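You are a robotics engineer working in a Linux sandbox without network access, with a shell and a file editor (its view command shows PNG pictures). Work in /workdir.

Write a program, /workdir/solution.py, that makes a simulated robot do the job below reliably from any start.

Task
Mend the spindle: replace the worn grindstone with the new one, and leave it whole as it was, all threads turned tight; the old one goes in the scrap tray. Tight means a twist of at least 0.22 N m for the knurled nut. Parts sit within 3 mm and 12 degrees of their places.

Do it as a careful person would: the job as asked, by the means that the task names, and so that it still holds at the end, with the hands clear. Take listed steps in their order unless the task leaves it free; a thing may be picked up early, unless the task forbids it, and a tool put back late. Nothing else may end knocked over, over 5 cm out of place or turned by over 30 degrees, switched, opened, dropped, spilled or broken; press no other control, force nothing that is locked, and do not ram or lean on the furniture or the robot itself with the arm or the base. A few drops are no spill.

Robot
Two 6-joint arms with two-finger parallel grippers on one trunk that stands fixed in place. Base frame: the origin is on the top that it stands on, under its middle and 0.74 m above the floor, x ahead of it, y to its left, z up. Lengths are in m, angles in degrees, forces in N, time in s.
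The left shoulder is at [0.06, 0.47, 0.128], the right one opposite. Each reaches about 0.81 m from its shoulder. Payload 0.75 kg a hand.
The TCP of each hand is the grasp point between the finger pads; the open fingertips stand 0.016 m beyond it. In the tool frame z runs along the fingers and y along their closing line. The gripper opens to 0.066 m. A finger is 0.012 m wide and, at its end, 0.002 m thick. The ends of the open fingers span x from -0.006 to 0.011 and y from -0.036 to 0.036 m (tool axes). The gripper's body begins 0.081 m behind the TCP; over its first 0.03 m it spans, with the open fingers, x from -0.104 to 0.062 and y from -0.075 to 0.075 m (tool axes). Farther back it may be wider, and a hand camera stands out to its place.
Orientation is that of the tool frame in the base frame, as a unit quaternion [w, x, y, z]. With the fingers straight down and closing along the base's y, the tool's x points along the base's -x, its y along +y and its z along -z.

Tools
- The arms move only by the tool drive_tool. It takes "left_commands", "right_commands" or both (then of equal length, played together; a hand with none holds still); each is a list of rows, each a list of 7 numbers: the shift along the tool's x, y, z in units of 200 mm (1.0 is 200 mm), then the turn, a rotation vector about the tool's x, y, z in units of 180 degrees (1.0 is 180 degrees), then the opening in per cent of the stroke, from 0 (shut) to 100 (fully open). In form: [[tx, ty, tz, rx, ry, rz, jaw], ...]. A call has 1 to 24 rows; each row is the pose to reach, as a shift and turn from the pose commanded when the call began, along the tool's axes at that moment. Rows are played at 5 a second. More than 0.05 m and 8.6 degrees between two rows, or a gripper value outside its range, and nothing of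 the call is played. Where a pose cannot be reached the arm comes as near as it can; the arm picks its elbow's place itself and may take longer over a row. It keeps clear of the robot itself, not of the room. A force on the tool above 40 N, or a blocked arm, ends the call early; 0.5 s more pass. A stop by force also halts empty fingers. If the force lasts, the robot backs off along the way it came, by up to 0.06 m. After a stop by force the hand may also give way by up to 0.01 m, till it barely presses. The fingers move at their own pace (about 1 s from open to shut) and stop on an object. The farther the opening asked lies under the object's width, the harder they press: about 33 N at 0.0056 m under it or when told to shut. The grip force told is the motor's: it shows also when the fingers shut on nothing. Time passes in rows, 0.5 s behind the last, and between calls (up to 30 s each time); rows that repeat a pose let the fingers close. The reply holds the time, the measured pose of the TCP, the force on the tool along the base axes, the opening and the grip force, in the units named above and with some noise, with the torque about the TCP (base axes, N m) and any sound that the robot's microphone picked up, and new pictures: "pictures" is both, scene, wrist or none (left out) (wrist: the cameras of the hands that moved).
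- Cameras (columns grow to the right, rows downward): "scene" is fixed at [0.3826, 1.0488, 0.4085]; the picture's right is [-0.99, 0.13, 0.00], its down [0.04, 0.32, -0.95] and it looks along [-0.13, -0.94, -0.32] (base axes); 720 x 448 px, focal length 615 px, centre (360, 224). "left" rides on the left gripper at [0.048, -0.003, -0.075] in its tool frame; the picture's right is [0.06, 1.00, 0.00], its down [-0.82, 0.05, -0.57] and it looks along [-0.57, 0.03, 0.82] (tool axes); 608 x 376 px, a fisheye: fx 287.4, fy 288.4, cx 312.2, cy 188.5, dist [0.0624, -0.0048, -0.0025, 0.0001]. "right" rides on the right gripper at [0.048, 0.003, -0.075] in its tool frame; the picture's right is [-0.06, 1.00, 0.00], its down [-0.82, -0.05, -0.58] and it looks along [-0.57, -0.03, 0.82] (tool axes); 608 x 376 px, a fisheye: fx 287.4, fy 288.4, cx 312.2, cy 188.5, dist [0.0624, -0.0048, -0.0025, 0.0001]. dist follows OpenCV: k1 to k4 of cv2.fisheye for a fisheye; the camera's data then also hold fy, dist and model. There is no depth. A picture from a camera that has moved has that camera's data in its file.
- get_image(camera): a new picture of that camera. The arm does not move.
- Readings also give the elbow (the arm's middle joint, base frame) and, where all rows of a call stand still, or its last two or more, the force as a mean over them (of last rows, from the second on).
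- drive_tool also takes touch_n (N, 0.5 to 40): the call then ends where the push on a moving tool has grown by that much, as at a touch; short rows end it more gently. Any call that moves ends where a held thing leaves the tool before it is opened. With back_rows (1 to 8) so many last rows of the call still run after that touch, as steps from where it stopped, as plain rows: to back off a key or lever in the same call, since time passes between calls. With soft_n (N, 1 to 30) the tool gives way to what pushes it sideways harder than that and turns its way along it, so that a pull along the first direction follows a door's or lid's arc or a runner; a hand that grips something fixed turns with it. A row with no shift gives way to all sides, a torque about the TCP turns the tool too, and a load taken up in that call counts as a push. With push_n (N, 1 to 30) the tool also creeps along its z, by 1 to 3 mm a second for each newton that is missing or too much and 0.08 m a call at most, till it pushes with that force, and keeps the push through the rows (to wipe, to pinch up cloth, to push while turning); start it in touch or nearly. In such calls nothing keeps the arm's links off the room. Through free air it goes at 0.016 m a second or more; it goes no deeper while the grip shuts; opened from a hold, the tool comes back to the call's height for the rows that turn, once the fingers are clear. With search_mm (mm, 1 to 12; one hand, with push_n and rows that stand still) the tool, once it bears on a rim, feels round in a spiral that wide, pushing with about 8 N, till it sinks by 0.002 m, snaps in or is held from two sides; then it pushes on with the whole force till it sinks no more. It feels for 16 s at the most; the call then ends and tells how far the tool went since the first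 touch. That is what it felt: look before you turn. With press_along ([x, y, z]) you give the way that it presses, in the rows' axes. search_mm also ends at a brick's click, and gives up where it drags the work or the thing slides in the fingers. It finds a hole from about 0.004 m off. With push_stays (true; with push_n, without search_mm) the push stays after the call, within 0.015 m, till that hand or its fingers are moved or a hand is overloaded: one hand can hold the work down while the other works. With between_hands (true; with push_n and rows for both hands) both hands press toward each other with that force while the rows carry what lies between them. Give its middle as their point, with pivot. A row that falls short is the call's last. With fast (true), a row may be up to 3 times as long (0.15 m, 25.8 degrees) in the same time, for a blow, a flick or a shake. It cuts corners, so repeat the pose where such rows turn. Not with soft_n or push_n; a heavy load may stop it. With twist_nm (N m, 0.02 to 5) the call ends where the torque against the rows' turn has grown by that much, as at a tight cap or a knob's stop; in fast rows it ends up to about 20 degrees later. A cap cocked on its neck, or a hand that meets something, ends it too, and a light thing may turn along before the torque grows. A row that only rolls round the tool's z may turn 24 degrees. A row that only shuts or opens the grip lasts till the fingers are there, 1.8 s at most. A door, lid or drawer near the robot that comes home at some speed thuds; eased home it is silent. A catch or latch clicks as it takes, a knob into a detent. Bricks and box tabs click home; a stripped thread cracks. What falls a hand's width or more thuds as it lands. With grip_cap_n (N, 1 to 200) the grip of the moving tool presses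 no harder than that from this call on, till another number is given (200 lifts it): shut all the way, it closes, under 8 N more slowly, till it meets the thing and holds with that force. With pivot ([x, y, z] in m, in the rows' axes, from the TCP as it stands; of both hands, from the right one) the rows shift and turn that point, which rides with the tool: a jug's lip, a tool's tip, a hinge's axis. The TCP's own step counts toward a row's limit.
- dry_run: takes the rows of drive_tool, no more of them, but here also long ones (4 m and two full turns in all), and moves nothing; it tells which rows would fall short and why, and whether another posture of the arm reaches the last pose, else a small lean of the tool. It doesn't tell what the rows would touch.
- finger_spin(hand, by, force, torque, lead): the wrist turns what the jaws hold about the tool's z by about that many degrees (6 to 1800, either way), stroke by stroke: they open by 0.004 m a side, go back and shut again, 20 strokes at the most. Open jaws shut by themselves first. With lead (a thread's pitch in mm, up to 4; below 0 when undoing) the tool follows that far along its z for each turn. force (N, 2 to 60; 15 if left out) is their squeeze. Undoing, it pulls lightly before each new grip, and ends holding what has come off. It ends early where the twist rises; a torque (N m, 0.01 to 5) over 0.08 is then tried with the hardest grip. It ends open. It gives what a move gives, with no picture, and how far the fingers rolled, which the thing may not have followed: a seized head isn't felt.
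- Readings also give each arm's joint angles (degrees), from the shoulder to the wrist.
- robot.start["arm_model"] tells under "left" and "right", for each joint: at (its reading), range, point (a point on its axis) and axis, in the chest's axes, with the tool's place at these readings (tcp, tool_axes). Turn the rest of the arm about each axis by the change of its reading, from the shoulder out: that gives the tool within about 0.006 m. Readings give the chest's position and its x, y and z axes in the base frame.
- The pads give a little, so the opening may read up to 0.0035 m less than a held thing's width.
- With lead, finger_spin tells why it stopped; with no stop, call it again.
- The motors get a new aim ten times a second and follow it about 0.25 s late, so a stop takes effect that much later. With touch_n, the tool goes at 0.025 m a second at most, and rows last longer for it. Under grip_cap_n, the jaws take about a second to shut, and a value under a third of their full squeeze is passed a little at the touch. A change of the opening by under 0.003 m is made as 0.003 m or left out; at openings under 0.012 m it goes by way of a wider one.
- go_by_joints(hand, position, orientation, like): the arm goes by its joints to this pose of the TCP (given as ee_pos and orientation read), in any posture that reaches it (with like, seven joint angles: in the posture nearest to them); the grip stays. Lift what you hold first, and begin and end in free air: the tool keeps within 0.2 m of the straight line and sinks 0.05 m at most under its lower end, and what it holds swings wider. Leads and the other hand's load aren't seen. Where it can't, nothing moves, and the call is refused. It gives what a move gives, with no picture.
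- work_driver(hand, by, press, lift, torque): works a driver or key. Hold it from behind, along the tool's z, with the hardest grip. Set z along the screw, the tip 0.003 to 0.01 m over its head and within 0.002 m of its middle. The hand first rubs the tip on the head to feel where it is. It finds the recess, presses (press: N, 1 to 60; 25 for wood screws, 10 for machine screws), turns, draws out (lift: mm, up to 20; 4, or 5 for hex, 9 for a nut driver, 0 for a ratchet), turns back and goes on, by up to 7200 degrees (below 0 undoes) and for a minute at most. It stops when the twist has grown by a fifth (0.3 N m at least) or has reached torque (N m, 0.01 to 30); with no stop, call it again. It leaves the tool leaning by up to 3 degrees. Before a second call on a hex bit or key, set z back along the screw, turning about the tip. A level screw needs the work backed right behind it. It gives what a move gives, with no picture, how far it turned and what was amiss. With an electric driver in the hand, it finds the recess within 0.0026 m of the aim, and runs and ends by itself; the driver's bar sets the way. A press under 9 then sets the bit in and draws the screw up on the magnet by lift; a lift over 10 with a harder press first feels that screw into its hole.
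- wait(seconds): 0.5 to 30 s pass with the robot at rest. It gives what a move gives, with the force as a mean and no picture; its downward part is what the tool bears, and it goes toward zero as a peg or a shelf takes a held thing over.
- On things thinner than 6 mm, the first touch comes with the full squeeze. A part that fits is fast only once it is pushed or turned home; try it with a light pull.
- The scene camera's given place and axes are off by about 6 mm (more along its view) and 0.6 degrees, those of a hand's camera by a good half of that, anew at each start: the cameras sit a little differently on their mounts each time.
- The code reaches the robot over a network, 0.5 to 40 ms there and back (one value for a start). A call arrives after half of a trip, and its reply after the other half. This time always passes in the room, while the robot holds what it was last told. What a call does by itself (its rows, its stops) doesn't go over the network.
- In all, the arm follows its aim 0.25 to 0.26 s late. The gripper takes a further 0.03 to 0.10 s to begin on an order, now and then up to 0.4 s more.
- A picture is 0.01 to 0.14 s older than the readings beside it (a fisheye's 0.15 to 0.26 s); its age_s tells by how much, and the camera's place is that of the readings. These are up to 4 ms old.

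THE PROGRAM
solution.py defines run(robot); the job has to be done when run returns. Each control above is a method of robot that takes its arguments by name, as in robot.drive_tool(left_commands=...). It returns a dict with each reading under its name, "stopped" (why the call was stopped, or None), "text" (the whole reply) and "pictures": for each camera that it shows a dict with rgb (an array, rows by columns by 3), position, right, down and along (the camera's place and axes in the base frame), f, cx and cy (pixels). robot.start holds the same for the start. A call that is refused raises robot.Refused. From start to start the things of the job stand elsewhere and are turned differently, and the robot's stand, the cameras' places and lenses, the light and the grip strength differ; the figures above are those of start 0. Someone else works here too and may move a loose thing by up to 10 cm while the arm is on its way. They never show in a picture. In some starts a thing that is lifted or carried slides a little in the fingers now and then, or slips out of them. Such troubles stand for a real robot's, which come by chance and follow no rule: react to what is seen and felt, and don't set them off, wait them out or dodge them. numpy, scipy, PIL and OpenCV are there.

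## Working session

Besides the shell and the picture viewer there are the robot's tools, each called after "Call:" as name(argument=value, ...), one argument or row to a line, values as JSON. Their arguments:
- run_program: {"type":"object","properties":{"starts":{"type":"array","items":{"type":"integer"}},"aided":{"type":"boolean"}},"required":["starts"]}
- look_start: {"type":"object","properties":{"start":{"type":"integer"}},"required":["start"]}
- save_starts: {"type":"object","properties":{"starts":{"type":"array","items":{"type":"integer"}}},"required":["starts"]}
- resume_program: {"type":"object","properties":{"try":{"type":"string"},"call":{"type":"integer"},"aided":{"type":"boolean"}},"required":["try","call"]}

Start 0 reads:
t: 0.0
left_ee_pos: [0.2636, 0.4046, 0.2927]
left_orientation: [-0.004, 0.0, 1.0, 0.003]
left_wrist_force: [0.0, -0.5, -0.4]
left_ft_torque: [0.0, 0.0, 0.01]
left_width: 0.066
left_gripper_force: 0.2
left_joint angles: [17.9, -25.6, 0.0, 102.5, -0.1, 103.8, 17.8]
left_elbow: [-0.0119, 0.493, 0.4238]
right_ee_pos: [0.3006, -0.4699, 0.3252]
right_orientation: [-0.005, 0.001, 1.0, 0.0]
right_wrist_force: [-0.2, 0.5, -0.2]
right_ft_torque: [0.01, 0.0, -0.03]
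right_width: 0.066
right_gripper_force: 0.1
right_joint angles: [0.0, -19.2, 0.0, 90.9, 0.0, 108.9, 0.1]
right_elbow: [0.0183, -0.4701, 0.4312]
chest position: [0.0, 0.0001, 0.1279]
chest axes: [[1.0, 0.0, 0.0], [0.0, 1.0, 0.0], [0.0, 0.0, 1.0]]
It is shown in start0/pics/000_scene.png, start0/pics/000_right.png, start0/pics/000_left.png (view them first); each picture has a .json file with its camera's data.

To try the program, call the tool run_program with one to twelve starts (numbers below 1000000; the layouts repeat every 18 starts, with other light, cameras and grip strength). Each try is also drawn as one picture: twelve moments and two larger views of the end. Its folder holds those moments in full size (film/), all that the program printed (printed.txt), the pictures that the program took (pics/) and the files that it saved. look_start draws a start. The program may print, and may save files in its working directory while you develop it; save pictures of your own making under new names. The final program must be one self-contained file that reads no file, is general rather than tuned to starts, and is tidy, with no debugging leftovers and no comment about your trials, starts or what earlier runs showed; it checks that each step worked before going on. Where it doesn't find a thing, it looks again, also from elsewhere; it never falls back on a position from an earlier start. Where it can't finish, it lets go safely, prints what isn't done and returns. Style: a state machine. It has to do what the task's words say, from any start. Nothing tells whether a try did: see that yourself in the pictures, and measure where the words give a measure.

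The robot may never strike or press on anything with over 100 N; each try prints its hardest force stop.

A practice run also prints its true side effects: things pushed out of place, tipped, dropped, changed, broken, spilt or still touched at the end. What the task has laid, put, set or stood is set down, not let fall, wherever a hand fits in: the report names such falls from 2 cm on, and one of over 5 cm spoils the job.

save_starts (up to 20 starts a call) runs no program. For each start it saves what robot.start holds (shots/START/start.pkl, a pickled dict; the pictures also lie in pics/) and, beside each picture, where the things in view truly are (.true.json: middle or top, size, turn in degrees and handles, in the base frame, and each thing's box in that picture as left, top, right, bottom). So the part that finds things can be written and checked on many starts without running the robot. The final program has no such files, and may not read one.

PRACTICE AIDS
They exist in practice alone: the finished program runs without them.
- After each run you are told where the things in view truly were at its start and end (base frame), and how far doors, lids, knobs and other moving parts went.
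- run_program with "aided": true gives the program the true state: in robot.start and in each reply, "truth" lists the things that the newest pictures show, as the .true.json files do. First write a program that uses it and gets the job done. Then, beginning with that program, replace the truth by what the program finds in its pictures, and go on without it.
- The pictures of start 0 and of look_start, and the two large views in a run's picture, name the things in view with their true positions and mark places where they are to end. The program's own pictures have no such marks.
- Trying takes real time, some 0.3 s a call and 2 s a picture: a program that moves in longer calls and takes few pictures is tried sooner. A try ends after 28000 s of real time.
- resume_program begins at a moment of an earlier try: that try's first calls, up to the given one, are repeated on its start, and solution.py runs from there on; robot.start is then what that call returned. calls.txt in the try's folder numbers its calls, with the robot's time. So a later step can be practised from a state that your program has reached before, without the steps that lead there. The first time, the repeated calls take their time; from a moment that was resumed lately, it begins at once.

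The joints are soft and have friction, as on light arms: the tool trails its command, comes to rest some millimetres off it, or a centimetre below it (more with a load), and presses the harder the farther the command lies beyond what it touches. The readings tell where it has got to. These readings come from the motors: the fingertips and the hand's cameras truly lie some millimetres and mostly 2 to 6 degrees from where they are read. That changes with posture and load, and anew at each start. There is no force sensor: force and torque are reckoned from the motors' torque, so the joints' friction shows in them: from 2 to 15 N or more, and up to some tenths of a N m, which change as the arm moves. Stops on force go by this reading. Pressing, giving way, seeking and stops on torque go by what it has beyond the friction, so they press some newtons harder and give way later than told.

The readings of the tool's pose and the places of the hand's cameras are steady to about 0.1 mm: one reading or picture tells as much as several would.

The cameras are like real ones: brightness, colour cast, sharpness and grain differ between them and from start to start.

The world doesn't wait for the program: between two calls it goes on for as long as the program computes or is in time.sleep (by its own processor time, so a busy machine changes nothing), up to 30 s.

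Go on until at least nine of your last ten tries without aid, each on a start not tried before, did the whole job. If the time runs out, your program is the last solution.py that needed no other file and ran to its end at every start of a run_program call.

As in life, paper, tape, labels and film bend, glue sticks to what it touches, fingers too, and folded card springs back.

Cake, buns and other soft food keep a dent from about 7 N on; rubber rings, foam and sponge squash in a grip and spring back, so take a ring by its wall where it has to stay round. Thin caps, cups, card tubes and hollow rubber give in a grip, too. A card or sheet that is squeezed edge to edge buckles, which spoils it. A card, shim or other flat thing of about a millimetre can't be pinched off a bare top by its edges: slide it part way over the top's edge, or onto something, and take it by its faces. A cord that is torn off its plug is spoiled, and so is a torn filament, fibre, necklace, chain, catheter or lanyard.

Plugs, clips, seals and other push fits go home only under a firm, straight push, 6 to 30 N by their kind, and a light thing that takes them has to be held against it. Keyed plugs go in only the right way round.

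```bash
cd /workdir && ls -laR . | head -50 && cat start0/pics/*.json
```

```text
.:
total 16
drwxr-xr-x  4 agent agent 4096 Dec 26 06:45 .
drwxr-xr-x 22 root  root  4096 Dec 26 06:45 ..
drwxr-xr-x  2 agent agent 4096 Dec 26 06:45 pics
drwxr-xr-x  3 agent agent 4096 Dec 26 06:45 start0

./pics:
total 8
drwxr-xr-x 2 agent agent 4096 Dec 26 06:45 .
drwxr-xr-x 4 agent agent 4096 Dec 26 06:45 ..

./start0:
total 12
drwxr-xr-x 3 agent agent 4096 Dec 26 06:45 .
drwxr-xr-x 4 agent agent 4096 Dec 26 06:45 ..
drwxr-xr-x 2 agent agent 4096 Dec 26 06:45 pics

./start0/pics:
total 1072
drwxr-xr-x 2 agent agent   4096 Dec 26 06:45 .
drwxr-xr-x 3 agent agent   4096 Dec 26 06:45 ..
-rw-r--r-- 1 agent agent    271 Jan  1  1970 000_left.json
-rw-r--r-- 1 agent agent 355634 Jan  1  1970 000_left.png
-rw-r--r-- 1 agent agent    275 Jan  1  1970 000_right.json
-rw-r--r-- 1 agent agent 231593 Jan  1  1970 000_right.png
-rw-r--r-- 1 agent agent    195 Jan  1  1970 000_scene.json
-rw-r--r-- 1 agent agent 485087 Jan  1  1970 000_scene.png
{"position": [0.2164, 0.4014, 0.3656], "right": [-0.06, 0.9982, 0.0079], "down": [0.8225, 0.045, 0.567], "along": [0.5656, 0.0405, -0.8237], "f": 287.4, "cx": 312.2, "cy": 188.5, "fy": 288.4, "dist": [0.0624, -0.0048, -0.0025, 0.0001], "model": "fisheye", "age_s": 0.161}{"position": [0.2548, -0.4671, 0.402], "right": [0.0612, 0.9981, 0.0015], "down": [0.8224, -0.0513, 0.5666], "along": [0.5657, -0.0335, -0.824], "f": 287.4, "cx": 312.2, "cy": 188.5, "fy": 288.4, "dist": [0.0624, -0.0048, -0.0025, 0.0001], "model": "fisheye", "age_s": 0.226}{"position": [0.3826, 1.0488, 0.4085], "right": [-0.991, 0.1341, 0.0], "down": [0.0432, 0.319, -0.9468], "along": [-0.127, -0.9382, -0.3219], "f": 615.4, "cx": 360.0, "cy": 224.0, "age_s": 0.047}
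```

View /workdir/start0/pics/000_scene.png

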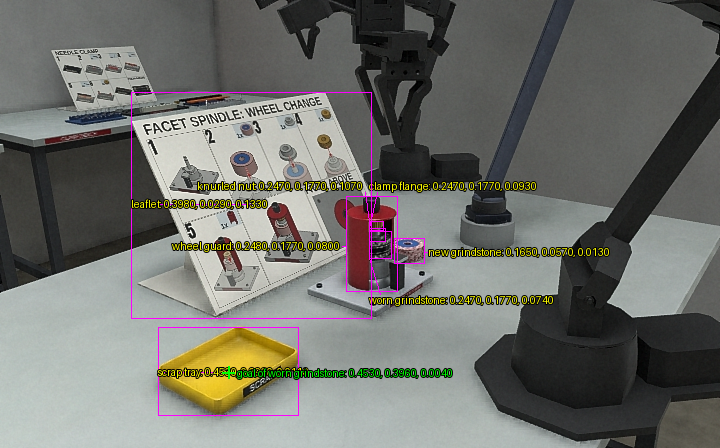

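View /workdir/start0/pics/000_right.png

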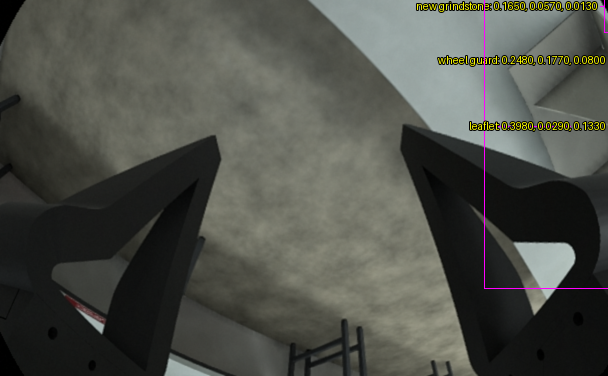

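View /workdir/start0/pics/000_left.png

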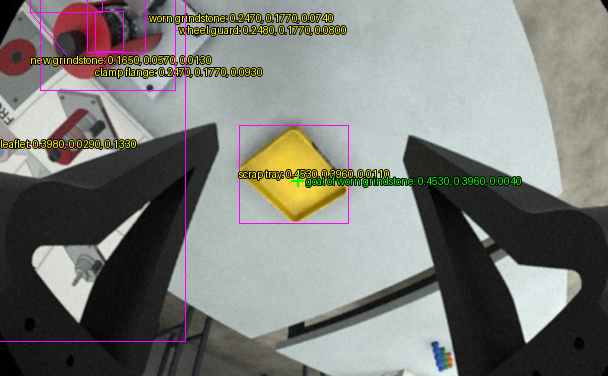

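Call:
save_starts(
  starts=[0,1,2,3,4,5,6,7,8,9,10,11,12,13,14,15,16,17],
)

```text
shots/0: start.pkl, pics/000_scene.true.json, pics/000_right.true.json, pics/000_left.true.json
shots/1: start.pkl, pics/000_scene.true.json, pics/000_right.true.json, pics/000_left.true.json
shots/2: start.pkl, pics/000_scene.true.json, pics/000_right.true.json, pics/000_left.true.json
shots/3: start.pkl, pics/000_scene.true.json, pics/000_right.true.json, pics/000_left.true.json
shots/4: start.pkl, pics/000_scene.true.json, pics/000_right.true.json, pics/000_left.true.json
shots/5: start.pkl, pics/000_scene.true.json, pics/000_right.true.json, pics/000_left.true.json
shots/6: start.pkl, pics/000_scene.true.json, pics/000_right.true.json, pics/000_left.true.json
shots/7: start.pkl, pics/000_scene.true.json, pics/000_right.true.json, pics/000_left.true.json
shots/8: start.pkl, pics/000_scene.true.json, pics/000_right.true.json, pics/000_left.true.json
shots/9: start.pkl, pics/000_scene.true.json, pics/000_right.true.json, pics/000_left.true.json
shots/10: start.pkl, pics/000_scene.true.json, pics/000_right.true.json, pics/000_left.true.json
shots/11: start.pkl, pics/000_scene.true.json, pics/000_right.true.json, pics/000_left.true.json
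shots/12: start.pkl, pics/000_scene.true.json, pics/000_right.true.json, pics/000_left.true.json
shots/13: start.pkl, pics/000_scene.true.json, pics/000_right.true.json, pics/000_left.true.json
shots/14: start.pkl, pics/000_scene.true.json, pics/000_right.true.json, pics/000_left.true.json
shots/15: start.pkl, pics/000_scene.true.json, pics/000_right.true.json, pics/000_left.true.json
shots/16: start.pkl, pics/000_scene.true.json, pics/000_right.true.json, pics/000_left.true.json
shots/17: start.pkl, pics/000_scene.true.json, pics/000_right.true.json, pics/000_left.true.json
```

```bash
cd /workdir && ls -R shots | head -40; nproc; free -g; python3 -c "import cv2, scipy, numpy, sys; print(cv2.__version__, scipy.__version__, numpy.__version__, sys.version)"; pip list 2>/dev/null
```

```text
shots:
0
1
10
11
12
13
14
15
16
17
2
3
4
5
6
7
8
9

shots/0:
pics
start.pkl

shots/0/pics:
000_left.json
000_left.png
000_left.true.json
000_right.json
000_right.png
000_right.true.json
000_scene.json
000_scene.png
000_scene.true.json

shots/1:
pics
start.pkl

shots/1/pics:
2
               total        used        free      shared  buff/cache   available
Mem:               3           0           3           0           0           3
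Swap:              0           0           0
4.12.0 1.16.1 2.3.5 3.13.15 (main, Aug  5 2026, 12:25:43) [GCC 15.3.0]
```

```bash
cd /workdir && cat shots/0/pics/000_scene.true.json; echo; cat shots/0/pics/000_left.true.json; echo; python3 -c "
import pickle
d=pickle.load(open('shots/0/start.pkl','rb'))
for k,v in d.items():
    if k=='pictures':
        for c,p in v.items():
            print(c,{a:(b if a!='rgb' else b.shape) for a,b in p.items()})
    else: print(k,':',v)
"
```

```text
{"time_s": 0.0, "things": [{"name": "new grindstone", "centre": [0.165, 0.057, 0.013], "size": [0.058, 0.058, 0.025], "yaw": 56.0, "tilt": 0, "foot_top_z": [0.0, 0.025], "box": [394, 238, 424, 263]}, {"name": "clamp flange", "centre": [0.247, 0.177, 0.093], "size": [0.04, 0.04, 0.014], "yaw": -135.0, "tilt": 0, "foot_top_z": [0.086, 0.1], "box": [369, 228, 385, 241]}, {"name": "knurled nut", "centre": [0.247, 0.177, 0.107], "size": [0.034, 0.034, 0.014], "yaw": -135.0, "tilt": 0, "foot_top_z": [0.1, 0.114], "box": [369, 221, 383, 230]}, {"name": "wheel guard", "centre": [0.248, 0.177, 0.08], "size": [0.077, 0.076, 0.135], "yaw": -135.0, "tilt": 0, "foot_top_z": [0.012, 0.147], "box": [346, 196, 397, 291]}, {"name": "worn grindstone", "centre": [0.247, 0.177, 0.074], "size": [0.058, 0.058, 0.025], "yaw": -135.0, "tilt": 0, "foot_top_z": [0.061, 0.086], "box": [369, 231, 391, 258]}, {"name": "scrap tray", "top": [0.453, 0.396, 0.004], "size": [0.12, 0.1], "yaw": -135.0}, {"name": "scrap tray", "centre": [0.453, 0.396, 0.011], "size": [0.13, 0.11, 0.022], "yaw": -135.0, "tilt": 0, "foot_top_z": [0.0, 0.022], "box": [158, 327, 298, 415]}, {"name": "leaflet", "centre": [0.398, 0.029, 0.133], "size": [0.42, 0.193, 0.265], "yaw": -136.0, "tilt": 0, "foot_top_z": [0.0, 0.265], "box": [131, 92, 371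, 318]}]}
{"time_s": 0.0, "things": [{"name": "new grindstone", "centre": [0.165, 0.057, 0.013], "size": [0.058, 0.058, 0.025], "yaw": 56.0, "tilt": 0, "foot_top_z": [0.0, 0.025], "box": [30, -65, 102, 12]}, {"name": "clamp flange", "centre": [0.247, 0.177, 0.093], "size": [0.04, 0.04, 0.014], "yaw": -135.0, "tilt": 0, "foot_top_z": [0.086, 0.1], "box": [95, 11, 123, 51]}, {"name": "knurled nut", "centre": [0.247, 0.177, 0.107], "size": [0.034, 0.034, 0.014], "yaw": -135.0, "tilt": 0, "foot_top_z": [0.1, 0.114]}, {"name": "wheel guard", "centre": [0.248, 0.177, 0.08], "size": [0.077, 0.076, 0.135], "yaw": -135.0, "tilt": 0, "foot_top_z": [0.012, 0.147], "box": [40, -25, 175, 90]}, {"name": "worn grindstone", "centre": [0.247, 0.177, 0.074], "size": [0.058, 0.058, 0.025], "yaw": -135.0, "tilt": 0, "foot_top_z": [0.061, 0.086], "box": [87, -4, 145, 52]}, {"name": "scrap tray", "top": [0.453, 0.396, 0.004], "size": [0.12, 0.1], "yaw": -135.0}, {"name": "scrap tray", "centre": [0.453, 0.396, 0.011], "size": [0.13, 0.11, 0.022], "yaw": -135.0, "tilt": 0, "foot_top_z": [0.0, 0.022], "box": [239, 125, 348, 223]}, {"name": "leaflet", "centre": [0.398, 0.029, 0.133], "size": [0.42, 0.193, 0.265], "yaw": -136.0, "tilt": 0, "foot_top_z": [0.0, 0.265], "box": [-27, -57, 185, 341]}]}
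stopped : None
text : t: 0.0
left_ee_pos: [0.2636, 0.4046, 0.2927]
left_orientation: [-0.004, 0.0, 1.0, 0.003]
left_wrist_force: [0.0, -0.5, -0.4]
left_ft_torque: [0.0, 0.0, 0.01]
left_width: 0.066
left_gripper_force: 0.2
left_joint angles: [17.9, -25.6, 0.0, 102.5, -0.1, 103.8, 17.8]
left_elbow: [-0.0119, 0.493, 0.4238]
right_ee_pos: [0.3006, -0.4699, 0.3252]
right_orientation: [-0.005, 0.001, 1.0, 0.0]
right_wrist_force: [-0.2, 0.5, -0.2]
right_ft_torque: [0.01, 0.0, -0.03]
right_width: 0.066
right_gripper_force: 0.1
right_joint angles: [0.0, -19.2, 0.0, 90.9, 0.0, 108.9, 0.1]
right_elbow: [0.0183, -0.4701, 0.4312]
chest position: [0.0, 0.0001, 0.1279]
chest axes: [[1.0, 0.0, 0.0], [0.0, 1.0, 0.0], [0.0, 0.0, 1.0]]
t : 0.0
left_ee_pos : [0.2636, 0.4046, 0.2927]
left_orientation : [-0.004, 0.0, 1.0, 0.003]
left_wrist_force : [0.0, -0.5, -0.4]
left_ft_torque : [0.0, 0.0, 0.01]
left_width : 0.066
left_gripper_force : 0.2
left_joint angles : [17.9, -25.6, 0.0, 102.5, -0.1, 103.8, 17.8]
left_elbow : [-0.0119, 0.493, 0.4238]
right_ee_pos : [0.3006, -0.4699, 0.3252]
right_orientation : [-0.005, 0.001, 1.0, 0.0]
right_wrist_force : [-0.2, 0.5, -0.2]
right_ft_torque : [0.01, 0.0, -0.03]
right_width : 0.066
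right_gripper_force : 0.1
right_joint angles : [0.0, -19.2, 0.0, 90.9, 0.0, 108.9, 0.1]
right_elbow : [0.0183, -0.4701, 0.4312]
chest position : [0.0, 0.0001, 0.1279]
chest axes : [[1.0, 0.0, 0.0], [0.0, 1.0, 0.0], [0.0, 0.0, 1.0]]
scene {'position': array([0.3826, 1.0488, 0.4085]), 'right': array([-0.991 ,  0.1341,  0.    ]), 'down': array([ 0.0432,  0.319 , -0.9468]), 'along': array([-0.127 , -0.9382, -0.3219]), 'f': 615.4, 'cx': 360.0, 'cy': 224.0, 'age_s': 0.047, 'rgb': (448, 720, 3)}
right {'position': array([ 0.2548, -0.4671,  0.402 ]), 'right': array([0.0612, 0.9981, 0.0015]), 'down': array([ 0.8224, -0.0513,  0.5666]), 'along': array([ 0.5657, -0.0335, -0.824 ]), 'f': 287.4, 'cx': 312.2, 'cy': 188.5, 'fy': 288.4, 'dist': array([ 0.0624, -0.0048, -0.0025,  0.0001]), 'model': 'fisheye', 'age_s': 0.226, 'rgb': (376, 608, 3)}
left {'position': array([0.2164, 0.4014, 0.3656]), 'right': array([-0.06  ,  0.9982,  0.0079]), 'down': array([0.8225, 0.045 , 0.567 ]), 'along': array([ 0.5656,  0.0405, -0.8237]), 'f': 287.4, 'cx': 312.2, 'cy': 188.5, 'fy': 288.4, 'dist': array([ 0.0624, -0.0048, -0.0025,  0.0001]), 'model': 'fisheye', 'age_s': 0.161, 'rgb': (376, 608, 3)}
arm_model : {'left': {'at': [17.9, -25.62, 0.0, 102.49, -0.14, 103.8, 17.82], 'range': [[-175.0, 175.0], [-104.0, 70.0], [0.0, 0.0], [2.0, 178.0], [-175.0, 175.0], [-105.0, 126.0], [-175.0, 175.0]], 'point': [[0.06, 0.47, -0.048], [0.06, 0.47, 0.0], [0.06, 0.47, 0.0], [-0.0124, 0.4934, 0.2963], [0.173, 0.4335, 0.3417], [0.2656, 0.4036, 0.3645], [0.2646, 0.4042, 0.2597]], 'axis': [[0.0, 0.0, -1.0], [0.3074, 0.9516, 0.0], [0.0, 0.0, 0.0], [0.3074, 0.9516, 0.0], [-0.9267, 0.2993, -0.2273], [0.3069, 0.9517, 0.0023], [0.0104, -0.0058, 0.9999]], 'slides': [False, False, False, False, False, False, False], 'tcp': [0.2636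, 0.4047, 0.1647], 'tool_axes': [[-1.0, 0.0001, 0.0096], [0.0002, 1.0, 0.0058], [-0.0096, 0.0058, -0.9999]]}, 'right': {'at': [0.04, -19.16, 0.0, 90.89, 0.05, 108.89, 0.08], 'range': [[-175.0, 175.0], [-104.0, 70.0], [0.0, 0.0], [2.0, 178.0], [-175.0, 175.0], [-105.0, 126.0], [-175.0, 175.0]], 'point': [[0.06, -0.47, -0.048], [0.06, -0.47, 0.0], [0.06, -0.47, 0.0], [0.0178, -0.47, 0.303], [0.2077, -0.4699, 0.3657], [0.3027, -0.4698, 0.397], [0.3016, -0.4698, 0.2923]], 'axis': [[0.0, 0.0, 1.0], [-0.0006, 1.0, 0.0], [0.0, 0.0, 0.0], [-0.0006, 1.0, 0.0], [0.9496, 0.0006, 0.3135], [-0.0009, 1.0, 0.0008], [-0.0107, 0.0008, -0.9999]], 'slides': [False, False, False, False, False, False, False], 'tcp': [0.3006, -0.4697, 0.1973], 'tool_axes': [[-1.0, 0.0013, 0.0099], [0.0013, 1.0, 0.0008], [-0.0099, 0.0008, -1.0]]}}
```

```bash
cd /workdir && mkdir -p view && python3 -c "
from PIL import Image
import numpy as np
for g in range(3):
    im=Image.new('RGB',(720*2,448*3))
    for i in range(6):
        im.paste(Image.open(f'shots/{g*6+i}/pics/000_scene.png'),((i%2)*720,(i//2)*448))
    im.save(f'view/scenes{g}.png')
im=Image.open('shots/0/pics/000_scene.png').crop((120,80,450,330)).resize((1320,1000),Image.LANCZOS).save('view/a.png')
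"
```

```text
(no output)
```

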